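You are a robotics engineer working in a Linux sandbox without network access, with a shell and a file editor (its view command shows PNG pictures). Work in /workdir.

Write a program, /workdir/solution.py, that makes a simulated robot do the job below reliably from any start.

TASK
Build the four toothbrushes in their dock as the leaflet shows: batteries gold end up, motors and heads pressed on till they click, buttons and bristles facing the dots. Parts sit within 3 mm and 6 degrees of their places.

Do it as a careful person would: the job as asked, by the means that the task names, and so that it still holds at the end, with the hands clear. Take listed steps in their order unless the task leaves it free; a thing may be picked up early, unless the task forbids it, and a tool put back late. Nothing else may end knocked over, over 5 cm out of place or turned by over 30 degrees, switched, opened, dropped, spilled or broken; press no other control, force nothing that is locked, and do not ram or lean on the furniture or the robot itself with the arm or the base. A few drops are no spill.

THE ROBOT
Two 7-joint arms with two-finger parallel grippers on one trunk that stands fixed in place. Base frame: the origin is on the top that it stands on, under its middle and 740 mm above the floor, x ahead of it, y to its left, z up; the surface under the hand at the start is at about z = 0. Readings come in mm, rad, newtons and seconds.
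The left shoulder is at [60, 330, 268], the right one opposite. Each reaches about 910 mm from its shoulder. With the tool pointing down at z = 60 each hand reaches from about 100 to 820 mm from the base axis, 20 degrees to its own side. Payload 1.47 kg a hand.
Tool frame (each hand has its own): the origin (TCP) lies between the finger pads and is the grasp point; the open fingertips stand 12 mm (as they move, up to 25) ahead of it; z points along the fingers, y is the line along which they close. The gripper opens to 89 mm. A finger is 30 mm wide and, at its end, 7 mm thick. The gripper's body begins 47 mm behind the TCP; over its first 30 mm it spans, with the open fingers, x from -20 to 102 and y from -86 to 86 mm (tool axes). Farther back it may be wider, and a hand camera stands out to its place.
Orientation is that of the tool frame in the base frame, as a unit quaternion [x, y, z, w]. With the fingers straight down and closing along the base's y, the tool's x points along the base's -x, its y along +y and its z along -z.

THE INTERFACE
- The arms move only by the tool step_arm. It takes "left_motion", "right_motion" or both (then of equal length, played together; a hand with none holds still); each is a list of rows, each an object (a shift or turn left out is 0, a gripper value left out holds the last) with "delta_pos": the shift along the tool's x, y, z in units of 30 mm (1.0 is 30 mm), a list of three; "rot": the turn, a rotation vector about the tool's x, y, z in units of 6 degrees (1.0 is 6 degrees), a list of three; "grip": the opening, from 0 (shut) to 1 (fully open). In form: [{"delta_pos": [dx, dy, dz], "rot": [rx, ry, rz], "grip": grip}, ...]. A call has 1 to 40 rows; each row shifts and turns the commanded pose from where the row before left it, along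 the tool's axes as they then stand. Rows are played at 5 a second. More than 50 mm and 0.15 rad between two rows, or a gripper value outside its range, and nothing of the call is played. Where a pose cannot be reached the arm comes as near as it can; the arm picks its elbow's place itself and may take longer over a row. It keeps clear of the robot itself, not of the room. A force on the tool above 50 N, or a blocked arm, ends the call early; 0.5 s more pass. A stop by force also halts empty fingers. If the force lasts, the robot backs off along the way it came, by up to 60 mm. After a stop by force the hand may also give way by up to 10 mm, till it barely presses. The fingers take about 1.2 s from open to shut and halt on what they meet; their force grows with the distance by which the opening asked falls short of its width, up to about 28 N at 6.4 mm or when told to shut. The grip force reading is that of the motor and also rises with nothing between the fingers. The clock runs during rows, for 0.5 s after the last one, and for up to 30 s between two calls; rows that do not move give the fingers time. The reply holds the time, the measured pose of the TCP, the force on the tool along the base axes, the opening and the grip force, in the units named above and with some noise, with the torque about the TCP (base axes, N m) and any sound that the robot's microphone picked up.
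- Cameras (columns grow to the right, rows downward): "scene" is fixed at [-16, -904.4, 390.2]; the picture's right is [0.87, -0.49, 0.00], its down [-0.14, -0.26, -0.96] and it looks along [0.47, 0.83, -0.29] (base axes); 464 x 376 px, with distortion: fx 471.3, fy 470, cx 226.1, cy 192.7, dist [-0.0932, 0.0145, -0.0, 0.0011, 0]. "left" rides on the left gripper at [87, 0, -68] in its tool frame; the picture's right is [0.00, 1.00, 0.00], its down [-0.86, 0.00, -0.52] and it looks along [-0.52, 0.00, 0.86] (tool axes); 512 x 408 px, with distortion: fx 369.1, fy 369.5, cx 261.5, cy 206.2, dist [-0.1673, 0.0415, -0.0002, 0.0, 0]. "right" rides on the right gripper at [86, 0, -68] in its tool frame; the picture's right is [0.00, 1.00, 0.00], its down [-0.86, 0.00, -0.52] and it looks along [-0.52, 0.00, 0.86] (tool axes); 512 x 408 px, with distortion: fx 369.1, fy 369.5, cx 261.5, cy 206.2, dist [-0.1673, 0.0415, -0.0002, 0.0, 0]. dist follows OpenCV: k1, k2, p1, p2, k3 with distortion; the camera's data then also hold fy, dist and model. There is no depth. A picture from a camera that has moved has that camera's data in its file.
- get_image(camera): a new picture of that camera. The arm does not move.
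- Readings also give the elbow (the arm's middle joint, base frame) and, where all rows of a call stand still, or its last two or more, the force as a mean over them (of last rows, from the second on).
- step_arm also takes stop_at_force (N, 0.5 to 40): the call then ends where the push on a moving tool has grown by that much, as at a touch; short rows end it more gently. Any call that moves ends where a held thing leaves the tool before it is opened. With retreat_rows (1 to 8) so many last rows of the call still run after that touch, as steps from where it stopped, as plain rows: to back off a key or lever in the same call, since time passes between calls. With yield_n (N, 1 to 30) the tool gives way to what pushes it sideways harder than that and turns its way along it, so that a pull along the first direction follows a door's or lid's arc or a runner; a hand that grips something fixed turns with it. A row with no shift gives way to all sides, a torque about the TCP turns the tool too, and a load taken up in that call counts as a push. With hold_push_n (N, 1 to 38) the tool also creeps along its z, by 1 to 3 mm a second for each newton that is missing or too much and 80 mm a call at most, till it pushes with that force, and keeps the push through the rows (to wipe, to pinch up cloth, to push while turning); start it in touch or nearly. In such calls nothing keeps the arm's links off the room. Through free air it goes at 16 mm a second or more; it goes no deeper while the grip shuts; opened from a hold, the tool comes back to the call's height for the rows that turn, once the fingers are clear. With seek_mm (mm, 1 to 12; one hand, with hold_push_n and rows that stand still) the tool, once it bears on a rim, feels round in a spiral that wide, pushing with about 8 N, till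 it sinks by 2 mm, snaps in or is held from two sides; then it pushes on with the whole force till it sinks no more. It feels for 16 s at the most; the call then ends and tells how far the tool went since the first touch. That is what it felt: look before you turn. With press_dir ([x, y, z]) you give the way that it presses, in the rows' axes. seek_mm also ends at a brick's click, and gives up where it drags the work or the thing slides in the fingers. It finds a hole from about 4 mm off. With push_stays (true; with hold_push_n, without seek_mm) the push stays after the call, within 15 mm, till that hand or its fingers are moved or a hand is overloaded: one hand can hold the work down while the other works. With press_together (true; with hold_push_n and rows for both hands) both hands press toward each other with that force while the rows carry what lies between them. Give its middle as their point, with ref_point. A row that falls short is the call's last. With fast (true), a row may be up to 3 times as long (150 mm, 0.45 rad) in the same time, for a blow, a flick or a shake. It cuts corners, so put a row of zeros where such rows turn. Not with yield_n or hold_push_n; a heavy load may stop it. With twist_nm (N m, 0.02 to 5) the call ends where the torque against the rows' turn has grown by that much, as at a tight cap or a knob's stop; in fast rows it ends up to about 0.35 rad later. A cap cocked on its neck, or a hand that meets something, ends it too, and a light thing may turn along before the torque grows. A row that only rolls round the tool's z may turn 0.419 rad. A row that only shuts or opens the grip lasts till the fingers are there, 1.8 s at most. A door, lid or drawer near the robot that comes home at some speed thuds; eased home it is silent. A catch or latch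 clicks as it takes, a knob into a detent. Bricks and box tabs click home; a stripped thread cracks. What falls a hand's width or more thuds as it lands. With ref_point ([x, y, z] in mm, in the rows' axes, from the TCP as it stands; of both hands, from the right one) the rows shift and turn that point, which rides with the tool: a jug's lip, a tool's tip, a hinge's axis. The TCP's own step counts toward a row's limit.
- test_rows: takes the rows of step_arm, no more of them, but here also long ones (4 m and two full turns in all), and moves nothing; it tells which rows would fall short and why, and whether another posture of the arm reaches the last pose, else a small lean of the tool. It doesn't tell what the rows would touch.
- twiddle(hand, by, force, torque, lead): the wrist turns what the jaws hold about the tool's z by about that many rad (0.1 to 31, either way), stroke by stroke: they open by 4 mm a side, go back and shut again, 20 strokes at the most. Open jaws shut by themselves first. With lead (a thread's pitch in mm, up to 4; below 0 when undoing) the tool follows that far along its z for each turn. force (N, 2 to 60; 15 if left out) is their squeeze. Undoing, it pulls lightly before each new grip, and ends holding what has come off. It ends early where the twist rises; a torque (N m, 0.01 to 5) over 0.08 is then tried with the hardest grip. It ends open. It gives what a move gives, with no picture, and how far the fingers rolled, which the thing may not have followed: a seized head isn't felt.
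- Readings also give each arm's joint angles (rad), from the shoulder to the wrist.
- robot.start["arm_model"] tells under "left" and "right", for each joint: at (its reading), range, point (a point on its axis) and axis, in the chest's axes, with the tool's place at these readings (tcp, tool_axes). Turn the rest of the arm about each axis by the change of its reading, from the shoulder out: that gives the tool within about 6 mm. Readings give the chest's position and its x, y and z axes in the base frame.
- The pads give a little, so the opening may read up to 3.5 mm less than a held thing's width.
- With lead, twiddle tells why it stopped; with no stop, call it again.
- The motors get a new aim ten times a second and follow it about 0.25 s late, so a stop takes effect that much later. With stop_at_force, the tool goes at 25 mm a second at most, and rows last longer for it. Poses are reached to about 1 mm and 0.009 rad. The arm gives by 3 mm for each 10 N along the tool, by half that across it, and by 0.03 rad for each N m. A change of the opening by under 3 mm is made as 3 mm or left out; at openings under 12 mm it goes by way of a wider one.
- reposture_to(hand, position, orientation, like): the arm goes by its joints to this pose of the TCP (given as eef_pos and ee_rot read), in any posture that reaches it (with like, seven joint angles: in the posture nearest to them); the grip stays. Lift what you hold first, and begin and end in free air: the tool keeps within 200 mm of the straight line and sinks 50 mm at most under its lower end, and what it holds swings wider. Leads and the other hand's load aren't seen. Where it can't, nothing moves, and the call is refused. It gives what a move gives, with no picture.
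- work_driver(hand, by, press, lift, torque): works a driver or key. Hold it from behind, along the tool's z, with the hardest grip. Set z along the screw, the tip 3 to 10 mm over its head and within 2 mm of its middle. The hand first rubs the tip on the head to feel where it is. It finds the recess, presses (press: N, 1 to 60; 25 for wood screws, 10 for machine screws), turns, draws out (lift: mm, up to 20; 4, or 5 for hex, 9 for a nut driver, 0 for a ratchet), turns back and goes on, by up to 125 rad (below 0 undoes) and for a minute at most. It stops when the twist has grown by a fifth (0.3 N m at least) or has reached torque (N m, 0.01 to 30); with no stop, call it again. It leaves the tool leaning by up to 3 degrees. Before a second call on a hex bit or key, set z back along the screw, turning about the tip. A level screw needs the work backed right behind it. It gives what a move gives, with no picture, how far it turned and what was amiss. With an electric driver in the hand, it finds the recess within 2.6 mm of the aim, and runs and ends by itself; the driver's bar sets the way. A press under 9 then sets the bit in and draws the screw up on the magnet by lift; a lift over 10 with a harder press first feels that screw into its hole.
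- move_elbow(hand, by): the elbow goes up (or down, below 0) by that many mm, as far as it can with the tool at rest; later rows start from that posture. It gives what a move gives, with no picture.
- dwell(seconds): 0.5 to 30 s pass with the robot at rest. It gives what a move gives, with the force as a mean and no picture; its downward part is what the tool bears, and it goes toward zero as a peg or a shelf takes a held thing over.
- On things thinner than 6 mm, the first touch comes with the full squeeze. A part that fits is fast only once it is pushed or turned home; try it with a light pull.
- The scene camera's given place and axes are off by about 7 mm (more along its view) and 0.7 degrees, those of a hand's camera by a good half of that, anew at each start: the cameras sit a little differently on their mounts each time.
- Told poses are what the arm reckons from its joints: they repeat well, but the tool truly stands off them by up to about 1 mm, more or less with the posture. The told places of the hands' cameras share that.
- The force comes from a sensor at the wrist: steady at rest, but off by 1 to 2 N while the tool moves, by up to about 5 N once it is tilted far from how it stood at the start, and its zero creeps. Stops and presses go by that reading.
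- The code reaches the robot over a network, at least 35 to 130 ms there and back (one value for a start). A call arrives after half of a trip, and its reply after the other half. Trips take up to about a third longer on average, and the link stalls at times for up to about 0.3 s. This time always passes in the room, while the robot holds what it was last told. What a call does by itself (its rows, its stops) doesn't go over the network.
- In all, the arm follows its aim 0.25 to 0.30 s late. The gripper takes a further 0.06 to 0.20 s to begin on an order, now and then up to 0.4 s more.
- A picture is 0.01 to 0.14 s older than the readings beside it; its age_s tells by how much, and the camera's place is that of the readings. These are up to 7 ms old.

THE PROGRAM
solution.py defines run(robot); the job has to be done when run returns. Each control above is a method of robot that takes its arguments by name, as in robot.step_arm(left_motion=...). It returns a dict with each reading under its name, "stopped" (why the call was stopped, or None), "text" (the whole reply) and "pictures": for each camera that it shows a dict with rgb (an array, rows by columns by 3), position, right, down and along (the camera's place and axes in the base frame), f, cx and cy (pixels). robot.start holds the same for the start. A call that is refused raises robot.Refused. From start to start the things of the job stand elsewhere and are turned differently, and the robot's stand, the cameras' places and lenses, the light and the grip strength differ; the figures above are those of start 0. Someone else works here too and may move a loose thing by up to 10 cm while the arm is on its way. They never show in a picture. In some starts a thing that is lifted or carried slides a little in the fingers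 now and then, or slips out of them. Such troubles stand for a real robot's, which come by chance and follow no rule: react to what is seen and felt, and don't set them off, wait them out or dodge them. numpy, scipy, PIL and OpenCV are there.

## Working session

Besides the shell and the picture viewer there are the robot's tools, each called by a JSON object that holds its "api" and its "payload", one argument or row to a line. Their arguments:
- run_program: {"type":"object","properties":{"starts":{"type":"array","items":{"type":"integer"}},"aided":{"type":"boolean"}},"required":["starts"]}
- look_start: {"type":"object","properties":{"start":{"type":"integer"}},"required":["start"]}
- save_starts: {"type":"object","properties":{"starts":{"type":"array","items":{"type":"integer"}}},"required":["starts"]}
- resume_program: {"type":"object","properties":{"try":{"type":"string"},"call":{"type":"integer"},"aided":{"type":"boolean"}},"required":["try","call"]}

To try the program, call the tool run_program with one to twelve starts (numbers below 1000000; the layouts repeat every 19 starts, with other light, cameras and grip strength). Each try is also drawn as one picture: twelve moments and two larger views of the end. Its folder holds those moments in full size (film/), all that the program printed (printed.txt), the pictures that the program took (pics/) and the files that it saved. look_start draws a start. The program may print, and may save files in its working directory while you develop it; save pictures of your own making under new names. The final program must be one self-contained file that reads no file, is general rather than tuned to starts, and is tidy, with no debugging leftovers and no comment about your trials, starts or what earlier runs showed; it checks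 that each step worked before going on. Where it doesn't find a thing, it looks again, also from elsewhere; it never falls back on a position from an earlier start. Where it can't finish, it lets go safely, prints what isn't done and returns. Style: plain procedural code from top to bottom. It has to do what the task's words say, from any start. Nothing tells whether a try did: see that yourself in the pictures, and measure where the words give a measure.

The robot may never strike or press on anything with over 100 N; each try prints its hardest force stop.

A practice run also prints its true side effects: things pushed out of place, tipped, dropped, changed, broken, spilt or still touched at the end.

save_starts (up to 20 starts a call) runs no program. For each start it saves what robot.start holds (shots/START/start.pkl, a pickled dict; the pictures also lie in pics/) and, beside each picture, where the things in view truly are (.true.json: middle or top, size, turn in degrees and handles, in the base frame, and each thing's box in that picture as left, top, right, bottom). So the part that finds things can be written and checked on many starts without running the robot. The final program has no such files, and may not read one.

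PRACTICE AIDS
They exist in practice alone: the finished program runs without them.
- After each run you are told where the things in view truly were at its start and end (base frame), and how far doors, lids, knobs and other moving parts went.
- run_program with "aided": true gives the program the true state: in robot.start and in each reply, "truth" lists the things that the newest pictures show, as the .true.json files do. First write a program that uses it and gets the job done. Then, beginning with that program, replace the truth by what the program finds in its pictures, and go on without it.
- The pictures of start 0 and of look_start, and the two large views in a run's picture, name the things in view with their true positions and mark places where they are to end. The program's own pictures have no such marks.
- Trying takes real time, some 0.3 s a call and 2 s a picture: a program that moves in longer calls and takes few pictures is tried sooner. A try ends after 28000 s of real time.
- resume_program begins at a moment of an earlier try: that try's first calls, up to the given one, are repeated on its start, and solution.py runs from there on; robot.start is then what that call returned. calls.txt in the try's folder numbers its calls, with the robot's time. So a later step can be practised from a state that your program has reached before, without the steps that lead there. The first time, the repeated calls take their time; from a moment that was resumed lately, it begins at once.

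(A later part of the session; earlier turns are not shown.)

```bash
cd /workdir; cat src/10_head.py src/40_arm.py
```

```text
"""Builds four toothbrushes in their dock, in the order of the leaflet.

Lengths are in mm and angles in degrees, in the base frame unless a name says otherwise.
A pose is a point p and a rotation matrix R. A part's p is the middle of its lower end,
its z axis runs to its upper end, and its x axis points to the button or the bristles.
"""
import itertools
from collections import namedtuple

import cv2
import numpy as np
from scipy.optimize import least_squares, linear_sum_assignment
from scipy.spatial.distance import cdist
from scipy.spatial.transform import Rotation

# ---------------------------------------------------------------- the things

COLOURS = ('blue', 'pink', 'orange', 'teal')
RING_FOR = {'blue': 'yellow', 'pink': 'green', 'orange': 'purple', 'teal': 'red'}

# A part is a row of cylinders. 'ends' tells which of their end faces show, 'shift' moves one off the axis,
# and 'box' makes it a box with these half widths.
Band = namedtuple('Band', 'low high radius paint ends shift box', defaults=(None, (False, True), (0, 0), None))
BOTH, LOWER, NEITHER = (True, True), (True, False), (False, False)
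SHAPES = {
    'handle': [Band(0, 78, 12.5, 'own', BOTH)],
    'battery': [Band(0, 34.5, 7, 'black', LOWER), Band(34.5, 48.5, 7, 'gold')],
    'motor': [Band(0, 36.3, 12.4, 'own', LOWER), Band(36.3, 44.4, 12.4, 'white'), Band(46, 55, 5.5), Band(55, 74, 1.7)],
    'ring': [Band(0, 9, 10.3, 'own', BOTH)],
    'head': [Band(0, 10, 6.5, 'own', LOWER), Band(10, 17.5, 6.5, 'white', NEITHER), Band(17.5, 48, 4.7, 'white', NEITHER),
             Band(47, 74.5, 4.5, 'white', shift=(-0.3, 0), box=(2, 5.3)), Band(54, 73.5, 5.5, 'own', shift=(6.7, 0), box=(4.1, 4.8))],
}
BORES = {'handle': [Band(78, 78, 8)], 'ring': [Band(9, 9, 6.2)], 'battery': [Band(50, 50, 2.6)]}
BODY = {'handle': 78, 'battery': 48.5, 'motor': 46, 'ring': 9, 'head': 76}  # the length that a part rests on
BUTTON = 24  # how far up the motor its button is

# How a part is gripped: its width, the stretch that the pads may bear on, and how far above its lower end
# the pads should best end and must end at least for it to go into its place; and where its button is.
Grip = namedtuple('Grip', 'width low high best least button', defaults=[None])
GRIPS = {'handle': Grip(25, 15, 78, 45, 14), 'battery': Grip(14, 10, 48, 28, 14), 'motor': Grip(25, 8, 46, 22, 5, BUTTON),
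         'ring': Grip(20.6, 0, 9, 1.5, -1), 'head': Grip(11.5, 48, 76, 34, 20)}
HOVER = 50  # how far above a grip the hand takes its last look
STEEPEST = 65  # how far the tool may lean when it stands a part up

# Heights at a part's place: of its seat, of the rim that it must pass, of what the fingers would meet
# and of the top of all that stands there; and what shows of the thing that takes it.
Place = namedtuple('Place', 'seat rim shoulder top target')
PLACES = {
    'handle': Place(20, 48, 48, 48, [Band(48, 48, 13.3)]),
    'battery': Place(62, 98, 98, 98, [Band(60, 98, 12.5), Band(98, 98, 8)]),
    'motor': Place(98, 111, 98, 112, [Band(70, 98, 12.5, ends=NEITHER), Band(98, 110.5, 7)]),
    'ring': Place(144, 154, 144, 172, [Band(125, 144, 12.5), Band(144, 154, 5.5), Band(154, 172, 1.7)]),
    'head': Place(154, 172, 153, 172, [Band(135, 144, 12.5, ends=NEITHER), Band(144, 153, 10.3), Band(154, 172, 1.7)]),
}

# The dock's frame lies on its top, amid the holes; the dots are toward its -x.
HOLES = np.array([[0, 90., 0], [0, 30, 0], [0, -30, 0], [0, -90, 0]])
DOTS = HOLES - [34, 0, 0]
BOARD_TOP, DOCK_TOP = 12, 48
LEAFLET_WIDTH, LEAFLET_HEIGHT, LEAFLET_LEAN = 420, 265, 0.466
CLUTTER = 92  # no loose part stands taller
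# The battery cups, ring pegs and head pegs, in the frame of the board's top.
FIXTURES = [Band(0, height, radius, shift=(x, side * y)) for y in (190, 252, 314, 376)
            for x, side, radius, height in ((-45, 1, 12.7, 12), (-85, -1, 5, 9), (0, -1, 2, 16))]
# The robot's own body: the flanges of the two posts that the arms stand on, the foot of the mast between them, and balls
# (x, y, z, radius) for the mast with its bracket and for the room round the posts that the robot keeps its hands out of.
FLANGES = [Band(0, 14, 62.5, shift=(60, y)) for y in (-330, 330)]
FOOT = Band(0, 45, 47)
MAST = [[0, 0, z, 52] for z in range(0, 50, 10)] + [[x, y, 96, 16] for x in range(-90, 61, 10) for y in (-17, 0, 17)]
MAST += [[-70, 0, 95, 45]] + [[(100 - z) / 4, 0, z, 40] for z in range(100, 820, 30)]
POSTS = [[60, y, z, 48] if z < 100 else [66, y, z, 62] for y in (-330, 330) for z in range(0, 280, 15)]
POSTS += [[72 + (69 - radius) * np.cos(angle), y + (69 - radius) * np.sin(angle), z, radius] for y in (-330, 330)
          for z, radius in ((34, 3), (48, 15), (65, 20), (78, 20), (90, 20)) for angle in np.radians(range(0, 360, radius))]

# The ranges of hue, saturation and value of each paint in white light.
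PAINTS = {
    'blue': ((211, 225), (.45, 1), (.2, 9)),
    'teal': ((163, 190), (.42, 1), (.2, 9)),
    'green': ((88, 135), (.32, 1), (.2, 9)),
    'purple': ((257, 285), (.32, 1), (.22, 9)),
    'pink': ((-32, -3), (.24, .42), (.38, 9)),
    'red': ((-5, 8), (.52, 1), (.26, 9)),
    'orange': ((16, 24), (.60, 1), (.28, 9)),
    'yellow': ((45, 58), (.50, 1), (.5, 9)),
    'gold': ((36, 44), (.48, 1), (.3, 9)),
    'wood': ((27, 38), (.24, .5), (.45, 9)),
    'black': ((-180, 180), (0, 1), (0, .18)),
    'white': ((-180, 180), (0, .12), (.78, 9)),
}

FAINT, CLEAR = 0.13, 0.25  # scores of a part that may be there, and of one that is

S = {}  # what is known: the robot, its last readings, the cameras' corrections and the things
RANDOM = np.random.default_rng(0)
SIDE, OTHER = {'left': 1, 'right': -1}, {'left': 'right', 'right': 'left'}
UP = np.array([0., 0, 1])
DOWN = np.diag([-1., 1, -1])
EYE = np.array([87., 0, -68])  # a hand's camera in its tool's frame


class Trouble(Exception):
    """A step did not work out."""


# ---------------------------------------------------------------- geometry

def unit(v):
    return v / np.maximum(np.linalg.norm(v, axis=-1, keepdims=True), 1e-9)


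def turn(axis, radians):
    """Rotation matrices about one axis, for one angle or many."""
    k = np.cross(np.eye(3), unit(np.array(axis, float)))
    radians = np.asarray(radians, float)[..., None, None]
    return np.eye(3) + np.sin(radians) * k + (1 - np.cos(radians)) * (k @ k)


def about_y(degrees):
    return turn([0, 1, 0], np.radians(degrees))


def about_z(degrees):
    return turn(UP, np.radians(degrees))


def heading(v):
    return np.degrees(np.arctan2(v[..., 1], v[..., 0]))


def wrap(degrees):
    return (degrees + 180) % 360 - 180


def circle(n):
    return about_z(np.arange(n) * 360 / n)[:, :, 0]


def grid(*ranges):
    return np.stack(np.meshgrid(*ranges, indexing='ij'), -1).astype(float)


def ground(X):
    """Height of what lies under these points: table, board or dock."""
    on_board = (np.abs((X - S['board'][0]) @ S['board'][1])[..., :2] < [157, 422]).all(-1)
    on_dock = (np.abs((X - S['dock'][0]) @ S['dock'][1] + [8, 0, 0])[..., :2] < [42, 125]).all(-1)
    return np.where(on_dock, DOCK_TOP, on_board * BOARD_TOP)


def off_post(p):
    """The level way to this point from the mast, if it is close to that, or else from the nearer arm's post."""
    post = [0, 0, 0] if np.linalg.norm(p[:2]) < 122 else [60, np.copysign(330, p[1]), 0]
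    return (p - post) * [1, 1, 0]


def middle(part):
    return part['p'] + part['R'][:, 2] * BODY[part['kind']] / 2


def tilt_of(part):
    return np.degrees(np.arccos(np.clip(part['R'][2, 2], -1, 1)))


def name(part):
    return f"{part['colour']} {part['kind']}"


def others(part=None):
    """The parts whose places are known, but for this one."""
    return [other for other in S['parts'] if other['state'] in ('loose', 'docked') and other is not part]


def in_front(part):
    """The known parts that may hide this one: all others but those of its own brush in the dock."""
    return [other for other in others(part) if part['state'] == 'loose' or other['state'] == 'loose' or other['hole'] != part['hole']]


def climb(score, x, spread, rounds, brood=20):
    """Improves each row of x by random steps that shrink; gives the rows and their scores."""
    rows = np.arange(len(x))
    for k in range(rounds):
        steps = RANDOM.normal(size=(len(x), brood, x.shape[1])) * (np.arange(brood) > 0)[:, None]
        variants = x[:, None] + steps * spread[:, None] * 0.75 ** k
        scores = score(variants.reshape(-1, x.shape[1])).reshape(len(x), brood)
        x = variants[rows, scores.argmax(1)]
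    return x, scores.max(1)


# ---------------------------------------------------------------- what is in the way

def surface(p, R, bands):
    """Points on these bands, about 3 mm apart."""
    points = []
    for band in bands:
        rim = band.radius * circle(max(6, round(2 * band.radius)))
        for z in np.linspace(band.low, band.high, round((band.high - band.low) / 3) + 2):
            points.append(rim + [*band.shift, z])
        points += [rim[::2] / 2 + [*band.shift, z] for z in (band.low, band.high)]
    return np.concatenate(points) @ R.T + p


def top_edges(frame, xs, ys):
    along_x, along_y = grid(np.arange(*xs, 3), ys, [0]), grid(xs, np.arange(*ys, 3), [0])
    return np.r_[along_x.reshape(-1, 3), along_y.reshape(-1, 3)] @ frame[1].T + frame[0]


def arm_balls(hand, q):
    """Balls (x, y, z, radius) for each posture: those that fill the upper arm, the elbow and the wrist."""
    p, R, joints, axes = forward(hand, q)
    joints, axes = joints.swapaxes(0, 1), axes.swapaxes(0, 1) * SIDE[hand]
    upper_arm = [joints[1] - side * axes[1] - far * axes[2] for side, far in
                 ((0, 0), (35, 0), (68, 0), (68, 40), (68, 80), (68, 118), (35, 118), (0, 118), (0, 160), (0, 200), (0, 245))]
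    elbow = list(np.linspace(joints[3] + 65 * axes[3], joints[4] + 260 * axes[4], 4)) + [joints[3]]
    elbow += [joints[4] + back * axes[4] for back in (170, 215)]
    wrist = [joints[4] + back * axes[4] + side * axes[5] for back, side in ((125, 0), (100, 40), (50, 45), (0, 45), (0, 0))]
    wrist += [p - R[:, :, 2] * back for back in (175, 210, 245, 270)]
    return [np.insert(np.stack(centres, 1), 3, 46, axis=2) for centres in (upper_arm, elbow, wrist)]


def whole_arm(hand):
    """Balls round this arm as it stands, from the shoulder to the fingers, with room to spare."""
    p, R = pose(hand)
    gripper = np.c_[np.array([[0, 0, -20], [0, 0, -70], [0, 0, -120], EYE]) @ R.T + p, np.full(4, 55)]
    return np.concatenate([balls[0] for balls in arm_balls(hand, joint_angles(hand)[None])] + [gripper]) + [0, 0, 0, 18]


def obstacles(hand, spot=None, but=None):
    """Balls on all that the hand must not touch; they lie closer together round the spot."""
    points = [surface(part['p'], part['R'], SHAPES[part['kind']]) for part in others(but)]
    points += [top_edges(S['dock'], (-50, 34), (-125, 125)), top_edges(S['board'], (-155, 155), (-420, 420))]
    points += [surface(*S['board'], FIXTURES), surface(0, np.eye(3), FLANGES)]
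    sheet = grid([0], np.arange(-LEAFLET_WIDTH / 2 - 6, LEAFLET_WIDTH / 2 + 7, 3), np.arange(0, LEAFLET_HEIGHT + 6, 3))
    sheet[..., 0] = LEAFLET_LEAN * sheet[..., 2] - 2
    points += [sheet.reshape(-1, 3) @ S['leaflet'][1].T + S['leaflet'][0]]
    points += [np.c_[cloth, np.full(len(cloth), z)] for cloth in S['cloths'] for z in (5, 20, 35, 50)]
    points = np.concatenate(points)
    keep = np.arange(len(points)) % 7 == 0
    if spot is not None:
        keep |= np.linalg.norm(points - spot, axis=1) < 70
    return np.concatenate([np.c_[points[keep], np.zeros(keep.sum())], whole_arm(OTHER[hand]), MAST, POSTS])


def gripper_boxes(opening):
    """The gripper as boxes in the tool's frame: lower corners, upper corners and the room that each wants."""
    half, tip = opening / 2, fingertip(opening)
    fingers = [((-15, half, tip - 40), (15, half + 7, tip), 0), ((-9, half, tip - 42), (9, half + 13, tip - 10), 0),
               ((-12, half, tip - 60), (12, half + 30, tip - 38), 1), ((-10, 0, -90), (10, 52 + 0.4 * opening, -35), 2)]
    boxes = fingers + [((a[0], -b[1], a[2]), (b[0], -a[1], b[2]), room) for a, b, room in fingers]
    boxes += [((-22, -51, -80), (34, 51, -47), 2), ((-38, -51, -160), (38, 51, -80), 3),
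              ((-58, -18, -122), (-35, 18, -83), 3), ((35, -18, -110), (111, 18, -64), 5)]
    return [np.array(column, float) for column in zip(*boxes)]


def gripper_gap(p, R, boxes, balls):
    """The least distance between the gripper and the balls, up to 30 mm."""
    local = (balls[:, :3] - p) @ R
    near = (np.abs(local - [26, 0, -67]) < balls[:, 3:] + [115, 120, 123]).all(1)
    local = local[near, None]
    distance = np.linalg.norm(np.maximum(np.maximum(boxes[0] - local, local - boxes[1]), 0), axis=2)
    return (distance - balls[near, 3:] - boxes[2]).min(initial=30)


def ground_gap(p, R, boxes):
    """The gripper's least height over table, board and dock, for each of these points."""
    corners = np.array([[np.where(upper, high, low) for upper in itertools.product((0, 1), repeat=3)]
                        for low, high in zip(*boxes[:2])]).reshape(-1, 3)
    X = p[:, None] + corners @ R.T
    return (X[..., 2] - ground(X) - np.repeat(boxes[2], 8)).min(1)


def ball_gap(these, those):
    return (cdist(these[:, :3], those[:, :3]) - these[:, 3:] - those[:, 3]).min()


def forearm_is_clear(hand, q, balls, room):
    """Whether elbow and wrist have this room in all these postures; they give what stands in the dock a wider berth."""
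    balls = balls + np.outer(ground(balls[:, :3]) == DOCK_TOP, [0, 0, 0, 12])
    return all(ball_gap(np.r_[elbow, wrist], balls) > room for _, elbow, wrist in zip(*arm_balls(hand, q)))


def arm_is_clear(hand, q, balls):
    """Whether, in all these postures, the arm keeps clear of the balls and the hand clear of its own upper arm."""
    boxes = gripper_boxes(60)
    return forearm_is_clear(hand, q, balls, 8) and all(
        ball_gap(wrist, upper_arm) > 20 and gripper_gap(p, R, boxes, upper_arm) > 20
        for p, R, upper_arm, _, wrist in zip(*forward(hand, q)[:2], *arm_balls(hand, q)))


# ---------------------------------------------------------------- moving the arms

def call(control, **arguments):
    """Runs one of the robot's controls, keeps its readings, and notes the sounds of a joint that clicks or comes undone."""
    S['last'] = getattr(S['robot'], control)(**arguments)
    if 'snap' in S['last']['text']:
        S['at_work']['clicked'] = True
    if 'pop' in S['last']['text']:
        S['popped'] = True
    return S['last']


def pose(hand):
    return np.array(S['last'][hand + '_eef_pos']), Rotation.from_quat(S['last'][hand + '_ee_rot']).as_matrix()


def joint_angles(hand):
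    return np.array(S['last'][hand + '_joint angles'])


def opening_of(hand):
    return S['last'][hand + '_opening']


def holds(hand):
    return S['held'] is not None and S['held']['hand'] == hand


def forward(hand, q):
    """For each posture: the tool's pose, and a point and the axis of each joint."""
    model = S['model'][hand]
    R, shift = np.tile(np.eye(3), (len(q), 1, 1)), np.tile(S['chest'], (len(q), 1))
    points, axes = [], []
    for j, (point, axis) in enumerate(zip(model['point'], model['axis'])):
        points.append(R @ point + shift)
        axes.append(R @ axis)
        R = R @ turn(axis, q[:, j] - model['at'][j])
        shift = points[-1] - R @ point
    return R @ model['tcp'] + shift, R @ np.transpose(model['tool_axes']), np.stack(points, 1), np.stack(axes, 1)


def solve(hand, q, p, R, free=1, rounds=12):
    """Moves each posture's free joints till the tool has this pose; gives them and their room to the joints' limits."""
    for _ in range(rounds):
        tool_p, tool_R, points, axes = forward(hand, q)
        error = np.c_[(p - tool_p) / 300, Rotation.from_matrix(R @ tool_R.transpose(0, 2, 1)).as_rotvec()]
        J = np.concatenate([np.cross(axes, tool_p[:, None] - points) / 300, axes], 2).transpose(0, 2, 1) * free
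        step = (J.transpose(0, 2, 1) @ np.linalg.solve(J @ J.transpose(0, 2, 1) + np.eye(6) / 1000, error[..., None]))[..., 0]
        q = q + step / np.maximum(1, 2 * np.abs(step).max(1, keepdims=True))
    low, high = np.transpose(S['model'][hand]['range'])
    q = (q - (low + high) / 2 + np.pi) % (2 * np.pi) - np.pi + (low + high) / 2
    return q, np.where(np.linalg.norm(error, axis=1) < 0.002, np.minimum(q - low, high - q).min(1), -1)


def posture(hand, p, R, balls, back=0):
    """A good posture for the pose shifted by 'back', from which the tool can go on to the pose; or None."""
    model = S['model'][hand]
    wrist = p - 250 * R[:, 2] - model['point'][0] - S['chest']
    bearing = np.radians(heading(wrist)) * model['axis'][0][2]
    q = np.array([[bearing - 0.7 * swivel, -0.2, swivel, 2.1, *bend, 0] for swivel in np.arange(-1.5, 1.6, 0.5)
                  for bend in ((0, 1), (1.5, 1), (-1.5, 1), (0, -1))])
    _, tool_R, _, axes = forward(hand, q)
    q[:, 6] = np.arctan2((np.cross(tool_R[:, :, 0], R[:, 0]) * axes[:, 6]).sum(1), tool_R[:, :, 0] @ R[:, 0])
    lower, room = solve(hand, q, p, R, np.arange(7) != 2, 22)
    upper, upper_room = solve(hand, lower, p + back, R, 1, 6)
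    room = np.minimum.reduce([room, upper_room, 2 - np.abs(lower[:, 4]), np.abs(lower[:, 5]), lower[:, 1] + 1.3])
    cost = np.abs(lower[:, 2]) + 0.3 * np.abs(lower[:, 4]) + 5 * np.maximum(0.4 - room, 0)
    for i in np.argsort(cost):
        if room[i] > 0.08 and arm_is_clear(hand, np.array([lower[i], upper[i]]), balls):
            return upper[i]
    return None


def rows_to(hand, p, R, mm):
    start_p, start_R = pose(hand)
    spin = Rotation.from_matrix(start_R.T @ R).as_rotvec()
    count = int(max(np.linalg.norm(p - start_p) / mm, np.linalg.norm(spin) / 0.14)) + 1
    return [{'delta_pos': ((p - start_p) @ start_R @ turn(spin, np.linalg.norm(spin) * i / count) / count / 30).tolist(),
             'rot': (np.degrees(spin) / count / 6).tolist()} for i in range(count)]


def move(hand, p, R=None, mm=30, **options):
    """Moves the tool in a straight line, so many mm a row; tells whether something stopped it."""
    rows = rows_to(hand, p, pose(hand)[1] if R is None else R, mm)
    for i in range(0, len(rows), 40):
        if call('step_arm', **{hand + '_motion': rows[i:i + 40]}, **options)['stopped']:
            return True
    return False


def in_reach(hand, p, R):
    """Whether the arm can take the tool to this pose in a straight line."""
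    return 'every row is in reach' in S['robot'].test_rows(**{hand + '_motion': rows_to(hand, p, R, 30)})['text']


def glide(hand, p, R, **options):
    """Moves the tool in a straight line, if the arm can follow that; tells whether it got there."""
    if in_reach(hand, p, R):
        move(hand, p, R, **options)
        check_hold()
    return np.linalg.norm(pose(hand)[0] - p) < 8


def lift(hand, mm):
    move(hand, pose(hand)[0] + mm * UP)
    check_hold()


def settle(hand, p, R):
    """Brings the tool as near to a pose as the joints' friction allows."""
    for _ in range(2):
        if move(hand, p, R, 5, stop_at_force=6) or np.linalg.norm(p - pose(hand)[0]) < 3:
            break
    for _ in range(4):
        error = p - pose(hand)[0]
        if np.linalg.norm(error[:2]) < 0.3 or np.linalg.norm(error) > 3:
            break
        move(hand, pose(hand)[0] + 0.6 * error)


def set_opening(hand, mm):
    if abs(opening_of(hand) - mm) > 1.5:
        call('step_arm', **{hand + '_motion': [{'grip': min(mm / 89, 1)}]})


def path_is_clear(hand, start, goal, balls, room):
    """Whether the arm can go by its joints from one posture to another, with so much room round the hand and its load."""
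    path, boxes = np.linspace(start, goal, int(np.abs(goal - start).max() * 12) + 8), gripper_boxes(opening_of(hand))
    p, R, _, _ = forward(hand, path)
    for i in range(len(path)):
        gap = min(gripper_gap(p[i], R[i], boxes, balls), ground_gap(p[i:i + 1] - CLUTTER * UP, R[i], boxes)[0] + BOARD_TOP)
        if holds(hand):
            load = S['held']['grasp']['in_hand']
            centres = (load[0] + np.linspace(0, 76, 7)[:, None] * load[1][:, 2]) @ R[i].T + p[i]
            gap = min(gap, ball_gap(np.c_[centres, np.full(7, 12)], balls), centres[:, 2].min() - CLUTTER)
        if gap < room or p[i, 0] < -60:  # nothing is known of the room behind the robot
            return False
    return arm_is_clear(hand, path, balls)


def swing(hand, q, balls):
    """Goes to a posture by the joints, in short stretches, and tells whether it got there.

    On straight moves the arm picks its own elbow, so the path is checked from the posture that it has each time."""
    for stretches in range(int(np.abs(q - joint_angles(hand))[:6].max() / 0.9) + 1, 0, -1):
        start = joint_angles(hand)
        if not path_is_clear(hand, start, q, balls, 11):
            return False
        goal = start + (q - start) / stretches
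        points, frames, _, _ = forward(hand, np.linspace(start, goal, 7)[1:])
        try:
            call('reposture_to', hand=hand, position=points[-1].tolist(), like=goal.tolist(),
                 orientation=Rotation.from_matrix(frames[-1]).as_quat().tolist())
        except S['robot'].Refused:
            if not holds(hand) or not all(glide(hand, p, R) for p, R in zip(points, frames)):
                return False
        check_hold()
        if S['last']['stopped']:
            raise Trouble(f'the {hand} arm was stopped on its way')
    return True


def way_out(p, level):
    """Points from p up to a level; from beside a post they also lead out into the open."""
    points = [p + max(level - p[2], 0) * UP]
    if np.linalg.norm(off_post(p)) < 185:
        points = [p + max(min(level, 170) - p[2], 0) * UP, points[0] + 200 * unit(off_post(p)) - off_post(p)]
    return [p] + [point for point in points if np.linalg.norm(point - p) > 1]


def way_is_clear(hand, way, R, balls):
    """Whether gripper and wrist pass all things where a way out leads sideways."""
    boxes, things = gripper_boxes(opening_of(hand)), balls[balls[:, 3] == 0]
    wrist = np.c_[-np.outer((175, 225, 275), R[:, 2]), np.full(3, 46)]
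    return all(min(gripper_gap(p, R, boxes, things), ball_gap(wrist + [*p, 0], things)) > 8
               for one, two in zip(way, way[1:]) if np.linalg.norm((two - one)[:2]) > 1 for p in np.linspace(one, two, 8))


def arm_can_follow(hand, p, R, balls):
    """Whether the arm, from the posture that it has now, passes all things while the tool goes straight to this pose."""
    q, _ = solve(hand, np.tile(joint_angles(hand), (3, 1)), np.linspace(pose(hand)[0], p, 4)[1:], R)
    return forearm_is_clear(hand, q, balls[balls[:, 3] == 0], 4)


def come_in(hand, way, R, balls):
    """Follows a way from its first point on, in short legs that are each checked first; tells whether it got to the end."""
    legs = [p for one, two in zip(way, way[1:]) for p in np.linspace(one, two, int(np.linalg.norm(two - one) / 100) + 2)[1:]]
    return np.linalg.norm(pose(hand)[0] - way[0]) < 8 and all(
        arm_can_follow(hand, p, R, balls) and glide(hand, p, R, mm=20, stop_at_force=6) for p in legs)


def travel(hand, p, R, back=0):
    """Goes up, across and down to a pose shifted by 'back', as low as is safe; tells whether it got there."""
    balls = obstacles(hand)
    q = posture(hand, p, R, balls, back)
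    if q is None:
        return False
    for level in range(100, 451, 35):
        start_p, start_R = pose(hand)
        going, coming = way_out(start_p, level), way_out(p + back, level)[::-1]
        (first,), _ = solve(hand, joint_angles(hand)[None], going[-1], start_R)
        (last,), room = solve(hand, q[None], coming[0], R)
        if (room[0] > 0.03 and path_is_clear(hand, first, last, balls, 15)
                and way_is_clear(hand, going, start_R, balls) and way_is_clear(hand, coming, R, balls)):
            for point in going[1:]:
                move(hand, point)
                check_hold()
            if swing(hand, last, balls):
                return come_in(hand, coming, R, balls)
    return False


def park(hand):
    """Takes an arm out of the way, to its own side."""
    p, R = np.array([370., 640 * SIDE[hand], 380]), about_z(90 * SIDE[hand]) @ DOWN
    for _ in range(3):
        if np.linalg.norm(pose(hand)[0] - p) < 10 or travel(hand, p, R):
            return
        start = pose(hand)[0]
        move(hand, start + 50 * UP + 25 * unit((p - start) * [1, 1, 0]), stop_at_force=6)
    raise Trouble(f'the {hand} arm finds no way back')


def reach(hand, p, R, back):
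    """Takes the tool to a pose shifted by 'back', and tells whether it can go on from there to the pose."""
    park(OTHER[hand])
    return travel(hand, p, R, back) and in_reach(hand, p, R) and arm_can_follow(hand, p, R, obstacles(hand))


def check_hold():
    """Notices when the held part has left the fingers."""
    part = S['held']
    if part and opening_of(part['hand']) < part['grasp']['width'] - 4:
        part['state'], S['held'] = 'lost', None
        raise Trouble(f'the {name(part)} slipped out of the fingers')
```

```bash
cd /workdir; cat src/60_plan.py src/90_run.py
```

```text
# ---------------------------------------------------------------- choosing grips and places

def grip_lines(part, direct):
    """The lines along which the pads can bear on a part: start, direction, the tool's headings, measures, cost."""
    kind, p, R = part['kind'], part['p'], part['R']
    cornered = not direct and np.linalg.norm(off_post(middle(part))) < 125  # then any hold will do to draw it out
    if abs(R[2, 2]) > 0.99:
        yaws = heading(R[:, 0]) + np.array([0, 180]) if kind == 'head' else np.arange(0, 360, 15)
        return [(p + aside * unit(off_post(p)), R[:, 2], yaws, GRIPS[kind], aside) for aside in ([0, 3] if cornered else [0])]
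    yaws = heading(R[:, 2]) + np.array([0, 180])
    lines = [(p, R[:, 2], yaws, GRIPS[kind]._replace(low=0) if cornered and kind != 'head' else GRIPS[kind], 0)]
    if kind == 'head':
        on_side = abs(R[2, 1]) > abs(R[2, 0])
        if on_side or R[2, 0] > 0:  # on its side it is gripped across the bristles, on its back beside them
            lines = [(p + 4 * R[:, 0], R[:, 2], yaws, GRIPS[kind]._replace(width=14 if on_side else 12), 0)]
        lines.append((p, R[:, 2], yaws, Grip(13, 0, 17, 0, 99), 3))
    if abs(R[2, 2]) < (0.3 if kind == 'ring' else 0.12):
        length, radius = max(BODY[kind], SHAPES[kind][-1].high), SHAPES[kind][0].radius
        by_ends = Grip(length, radius - 5, radius + (10 if kind == 'ring' else 5), 0, 99)
        lines.append((p + R[:, 2] * length / 2 - radius * UP, UP, yaws + 90, by_ends, 4))
    return lines


def pad_places(start, direction, grip, R, direct, tight):
    """Points for a tool with this orientation at which the pads bear well on the line, and what each costs."""
    axis, tip = direction @ R, fingertip(grip.width)
    offsets = grid(np.arange(-24, 24.1, 2), [0], tip - np.arange(-14, 38, 1)).reshape(-1, 3)
    foot = offsets - axis * (grip.low + grip.high) / 2
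    along = np.arange(0.5, grip.high)
    X = foot[:, None] + along[:, None] * axis
    covered = (np.abs(X[..., 0]) < 15) & (X[..., 2] < tip) & (X[..., 2] > tip - 40)
    bearing = covered & (along > grip.low)
    contact = bearing.sum(1)
    under = ((grid([-15, 15], [0], [tip, tip - 40]).reshape(4, 3) - foot[:, None]) @ axis).min(1)
    off_centre = np.abs((X[..., 0] * bearing).sum(1)) / np.maximum(contact, 1)
    cost = 0.25 * np.maximum(min(20, grip.high - grip.low) - contact, 0) + 0.12 * off_centre
    ok = contact >= min(8, (grip.high - grip.low) / 2) / (1 + tight)
    if grip.button:
        cost += 2.5 * (covered & (np.abs(along - grip.button) < 4)).any(1)
    if grip.least == 99 and grip.width > 20:
        ok &= (contact >= grip.high - grip.low - 1 - 2 * tight) & (off_centre < 11 + 2 * tight)
    if direct:
        ok &= under >= grip.least
        cost += 0.08 * np.abs(under - grip.best)
    else:
        cost += 0.03 * np.abs(X[:, len(along) // 2, 0]) + 0.03 * np.abs(X[:, len(along) // 2, 2] - tip + 10)
    return -foot[ok] @ R.T + start, cost[ok]


def lean_to_stand(in_hand):
    """How far the tool leans when the held part stands upright."""
    return np.degrees(np.arccos(np.clip(-in_hand[1][2, 2], -1, 1)))


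def grasps(part, balls, direct):
    """Ways to grip a part that touch nothing else, the best first; if 'direct', only those fit for its place."""
    found, tight = [], part['hemmed_in'] and not direct
    own = surface(part['p'], part['R'], SHAPES[part['kind']])
    beside = balls[cdist(balls[:, :3], own).min(1) > 0.01]
    for start, direction, yaws, grip, extra in grip_lines(part, direct):
        pitches = np.arange(-60, 61, 15) if len(yaws) > 2 and not tight else np.arange(-60, 61, 7.5)
        for yaw, pitch in itertools.product(yaws, pitches):
            R = about_z(yaw) @ about_y(pitch) @ DOWN
            lean = lean_to_stand((None, R.T @ part['R']))
            if direct and lean > {'head': 4, 'ring': 46}.get(part['kind'], STEEPEST):
                continue
            points, costs = pad_places(start, direction, grip, R, direct, tight)
            costs = costs + extra + (pitch / 30) ** 2 + direct * (lean / 30) ** 2 + abs(wrap(yaw)) / 400
            costs += 3 * (direct and abs(unit(EYE - 10 * UP) @ R.T @ part['R'][:, 2]) > 0.92)  # seen end on, a slide is hard to tell
            used_before = sum(axis @ R.T @ part['R'][:, 2] > 0.998 for axis in part['regrips'])
            costs += 0 if direct else 3 * used_before
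            choices, shut = [], gripper_boxes(grip.width)
            for play in (min(16, 89 - grip.width), 5 if tight else 9):
                boxes = gripper_boxes(grip.width + play)
                free = np.flatnonzero(np.minimum(ground_gap(points, R, boxes), ground_gap(points, R, shut)) > 1.2 - 0.6 * tight)
                free = free[np.argsort(costs[free])]
                for i in np.r_[free[:2], free[2:300:12], free[300::12 if tight else 9999]].astype(int):
                    cost = costs[i] + (play < 10) * 0.7
                    if choices and cost > min(choices)[0]:
                        break
                    gap = gripper_gap(points[i], R, boxes, balls)
                    if gap > 1.8 - 0.8 * tight and gripper_gap(points[i], R, shut, beside) > 0.5:
                        choices.append((cost + 0.5 * max(8 - gap, 0), i, play))
            if choices:
                cost, i, play = min(choices)
                found.append({'cost': cost, 'p': points[i], 'R': R, 'width': grip.width, 'opening': grip.width + play,
                              'in_hand': ((part['p'] - points[i]) @ R, R.T @ part['R']), 'down': -R[2]})
    return sorted(found, key=lambda grasp: grasp['cost'] + RANDOM.uniform(0, 0.8 * part['setbacks']))


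def can_take(hand, grasp, balls):
    """Whether this hand can come in to a grip: from above or, beside a post, from as steeply as that allows."""
    p, R, boxes = grasp['p'], grasp['R'], gripper_boxes(grasp['opening'])
    outward = np.cross(R[:, 1], UP)
    outward *= np.sign(outward @ off_post(p))
    slants = np.radians((0, 25, 50, 75) if np.linalg.norm(off_post(p)) < 140 else [0])
    backs = [HOVER * (np.cos(slant) * UP + np.sin(slant) * outward) for slant in slants]
    gaps = [min(gripper_gap(p + share * back, R, boxes, balls) for share in (0.25, 0.5, 0.75, 1)) for back in backs]
    grasp['back'] = backs[np.minimum(gaps, 10).argmax()]
    return max(gaps) > 0 and posture(hand, p, R, balls, grasp['back']) is not None


def levelled(up):
    """The tool's orientation, at heading 0, at which this direction of the tool's frame points up."""
    return DOWN @ Rotation.align_vectors([-UP], [up])[0].as_matrix()


def lowest_height(part, grasp):
    """How far down the held part's lower end can go in its place before the fingers meet something."""
    place, tip = PLACES[part['kind']], fingertip(grasp['width'])
    under = ((grid([-15, 15], [0], [tip]).reshape(2, 3) - grasp['in_hand'][0]) @ grasp['in_hand'][1][:, 2]).min()
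    return max(place.seat, place.shoulder + (0.3 if part['kind'] == 'ring' else 2) - under)


def dock_poses(hand, part, grasp, balls):
    """Poses of the tool that hold the part in its place and can be reached, the best first."""
    foot, turned = grasp['in_hand']
    level, front = levelled(turned[:, 2]), heading(-S['dock'][1][:, 0])
    yaws = [front - heading(level @ turned[:, 0])] if part['kind'] == 'head' else front + np.arange(0, 360, 15)
    boxes, choices = gripper_boxes(grasp['width'] + 10), []
    for yaw in yaws:
        R = about_z(yaw) @ level
        p = place_of(part, lowest_height(part, grasp)) - R @ foot
        gap = gripper_gap(p + 6 * UP, R, boxes, balls)
        if gap > 2 and ground_gap(p[None], R, boxes)[0] > 0:
            choices.append((abs(wrap(yaw)) / 60 + 0.5 * max(6 - gap, 0), p, R))
    for _, p, R in sorted(choices, key=lambda choice: choice[0]):
        if posture(hand, p, R, balls, 60 * UP) is not None:
            yield p, R


def free_spots(hand, balls):
    """Level spots on this hand's side with room all round, the best first."""
    spots = plan_grid(np.array([360, S['board'][0][1]]), (180, 480), 0, 20).reshape(-1, 3)
    spots[:, 2] = ground(spots)
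    spots = spots[(spots[:, 2] < DOCK_TOP) & (spots[:, 1] * SIDE[hand] > -120) & may_hold_part(spots[None])[0]]
    room = (cdist(spots[:, :2], balls[:, :2]) - balls[:, 3])[:, balls[:, 2] < 200].min(1)
    cost = -np.minimum(room, 70) + np.linalg.norm(spots - [380, 150 * SIDE[hand], 0], axis=1) / 20
    chosen = []
    for i in np.argsort(cost):
        if len(chosen) < 6 and room[i] > 25 and all(np.linalg.norm(spots[i] - spot) > 70 for spot in chosen):
            chosen.append(spots[i])
    return chosen


def rest_poses(hand, part, grasp, balls):
    """Poses of the tool for setting the held part down in the open: standing if the grip allows it, else lying."""
    kind, (foot, turned) = part['kind'], grasp['in_hand']
    axis, lean = turned[:, 2], lean_to_stand(grasp['in_hand'])
    if kind == 'ring':
        axis, lean = (axis, lean) if lean < 90 else (-axis, 180 - lean)
        up = turn(np.cross(-UP, axis + [1e-6, 0, 0]), np.radians(min(lean, 38))) @ -UP
    else:
        up = axis if lean < STEEPEST else unit(axis * axis[2] - UP + [1e-6, 0, 0])
    if -up[2] < np.cos(np.radians(STEEPEST)):
        return
    rise = abs(axis @ up)
    height = rise * BODY[kind] / 2 + np.sqrt(max(1 - rise ** 2, 0)) * SHAPES[kind][0].radius
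    boxes = gripper_boxes(grasp['width'] + 10)
    for spot, yaw in itertools.product(free_spots(hand, balls), (0, 180, 90, -90, 45, -45, 135, -135)):
        R = about_z(yaw) @ levelled(up)
        p = spot + height * UP - R @ (foot + turned[:, 2] * BODY[kind] / 2)
        drop = max(1 - ground_gap(p[None], R, boxes)[0], 0)
        p = p + drop * UP
        body = surface(p + R @ foot, R @ turned, SHAPES[kind])[::9]
        if (drop < (12 if kind == 'ring' else 2 if rise > 0.9 else 6) and gripper_gap(p, R, boxes, balls) > 6
                and ball_gap(np.c_[body, np.zeros(len(body))], balls) > 15 and posture(hand, p, R, balls, HOVER * UP) is not None):
            yield p, R


def ways_to_take(part, aims):
    """Hands and grips for a part, a few for each aim: True is to put it in its place, False to set it down."""
    first = nearer_hand(middle(part))
    for direct, hand in itertools.product(aims, (first, OTHER[first])):
        if np.linalg.norm(middle(part)[:2] - S['model'][hand]['point'][0][:2]) > 800:
            continue
        park(OTHER[hand])
        balls = obstacles(hand, middle(part))
        around = obstacles(hand, place_of(part, PLACES[part['kind']].rim), part)
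        ways = grasps(part, balls, direct)
        if direct:
            ways = [grasp for grasp in ways if grasp['cost'] < 10.5]
        else:
            ways.sort(key=lambda grasp: lean_to_stand(grasp['in_hand']) > STEEPEST and part['kind'] != 'ring')
        good = (grasp for grasp in ways[:80] if can_take(hand, grasp, balls)
                and next((dock_poses if direct else rest_poses)(hand, part, grasp, around), None))
        for grasp in itertools.islice(good, 8):
            yield hand, grasp, direct


def suits_next_grip(part, p, R):
    """Whether the part, set down from this pose of the tool, could then be gripped for its place or so as to stand it up."""
    foot, turned = part['grasp']['in_hand']
    rested = {**part, 'p': p + R @ foot, 'R': R @ turned, 'hemmed_in': False}
    balls = obstacles(part['hand'], middle(rested))
    return part['kind'] == 'ring' or any(can_take(part['hand'], grasp, balls) for grasp in grasps(rested, balls, tilt_of(rested) < 5)
                                         if grasp['cost'] < 8 and lean_to_stand(grasp['in_hand']) < 50)


def strokes(part, balls):
    """Strokes of a fingertip that move a part toward more room, the best first: start, shift and how far to feel downward.

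    They drag the part by its top or, if it lies, push it lengthwise from behind an end or drag it by its outer end."""
    spot, axis = middle(part), part['R'][:, 2]
    body = surface(part['p'], part['R'], SHAPES[part['kind']])
    top, outer_end = (np.r_[X[:2], body[np.linalg.norm((body - X)[:, :2], axis=1) < 11, 2].max()]
                      for X in (spot, spot + np.copysign(BODY[part['kind']] / 2 - 3, axis @ off_post(spot)) * axis))
    higher = balls[(balls[:, 2] > top[2]) & (balls[:, 2] < 200)]

    def room(shift):
        return (cdist((body[::9] + shift)[:, :2], higher[:, :2]) - higher[:, 3]).min()

    def is_free(shift):
        path = np.linspace(0, shift, 6)[1:]
        return np.isin(ground(spot) - ground(spot + path), (0, BOARD_TOP)).all() and min(map(room, path)) > min(room(0), 2) - 1

    shifts = sorted((shift for length in (18, 30, 60) for shift in length * circle(16) if is_free(shift)), key=room, reverse=True)
    found = [(top + 6 * unit(shift) * (part['kind'] == 'ring' and abs(axis[2]) > 0.9), shift, 6) for shift in shifts[:12]]
    for way, share in itertools.product(unit(axis * [1, 1, 0]) * [[1], [-1]], (0.4, 0.7)):
        if abs(axis[2]) < 0.3 and is_free(45 * way):
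            radius = SHAPES[part['kind']][0].radius
            start = spot + (((body - spot) @ way).min() - 20) * way + share * radius * unit(off_post(spot)) - radius / 2 * UP
            found.append((start, 60 * way, 0))
    lengthwise = sorted(shifts[:12], key=lambda shift: -abs(unit(shift) @ axis))
    return found + [(outer_end, shift, 6) for shift in lengthwise if abs(axis[2]) < 0.3]


def ways_to_shift(hand, part):
    """The strokes that this hand can make with shut fingers, each with a pose just over its start."""
    boxes, balls, steps = gripper_boxes(0), obstacles(hand, middle(part), part), np.linspace(0, 1, 6)[:, None]

    def can_make(way):
        path = way['p'] + np.r_[steps * way['shift'] - 5 * UP, steps * way['back']]
        return (ground_gap(path, way['R'], boxes).min() > 2 and all(gripper_gap(p, way['R'], boxes, balls) > 1 for p in path)
                and posture(hand, way['p'], way['R'], balls, way['back']) is not None)

    for start, shift, feel in strokes(part, balls):
        ways = []
        for yaw, lean, spin in itertools.product(range(0, 360, 15), (0, 15, 30, 45, 50, 55, 60), (0, 90, 180, 270)):
            R = about_z(heading(shift) + yaw) @ about_y(lean) @ about_z(spin) @ DOWN
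            p = start + 5 * UP + R @ (np.sign(R[2].round(2)) * [15, 7, fingertip(0)])
            gap = gripper_gap(p, R, boxes, balls)
            if gap > 1 and (lean or not spin):
                ways.append({'cost': lean / 20 - min(gap, 8), 'p': p, 'R': R, 'back': -HOVER * R[:, 2], 'shift': shift, 'feel': feel})
        yield from itertools.islice(filter(can_make, sorted(ways, key=lambda way: way['cost'])), 3)
# ---------------------------------------------------------------- the job

def attempt(step, *arguments):
    """Runs a step; if it fails, prints why. Tells whether it worked."""
    try:
        step(*arguments)
        return True
    except (Trouble, S['robot'].Refused, ValueError, cv2.error) as trouble:  # the last two: a fit had nothing to go by
        print(f'Setback: {trouble}')
        return False


def next_part():
    """The part that is due by the leaflet's order; one that keeps giving trouble waits for the others of its kind."""
    ready = [part for part in S['parts'] if not part['done'] and part['setbacks'] < 8
             and (part['kind'] == 'handle' or part_below(part)['state'] == 'docked')]
    return min(ready, key=lambda part: (list(SHAPES).index(part['kind']), part['setbacks'] // 3), default=None)


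def doubt_the_joints():
    """After a pop it is not known which joint came undone, so the top one of each brush is due again."""
    joints = {part['hole']: part for part in S['parts'] if part['state'] == 'docked' and part['kind'] in ('motor', 'head')}
    for part in joints.values():
        part['done'] = False


def run(robot):
    S.update(robot=robot, last=robot.start, model=robot.start['arm_model'], chest=np.array(robot.start['chest position']),
             mount={hand: np.zeros(6) for hand in SIDE}, white={}, parts=[], cloths=[], decoys=[], held=None, at_work={})
    # Till they are found, the hands keep clear of these as if they stood in the middle of the work space.
    S.update(dock=(np.array([310., 0, DOCK_TOP]), np.eye(3)), board=(np.array([340., 0, BOARD_TOP]), np.eye(3)),
             leaflet=(np.array([490., 0, 0]), np.eye(3)))
    if not any(attempt(get_bearings) for _ in range(3)):
        print('Not done: none of the toothbrushes is built.')
        return

    while part := next_part():
        if not attempt(install, part):
            part['setbacks'] += 1
            any(attempt(recover, part) for _ in range(3))
        if S.pop('popped', False):
            doubt_the_joints()

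    for hand in SIDE:
        attempt(park, hand)
    left = [f"{name(part)} of brush {part['hole'] + 1}" for part in S['parts'] if not part['done']]
    print('Not done: ' + ', '.join(left) if left else 'All four toothbrushes are built.')
```

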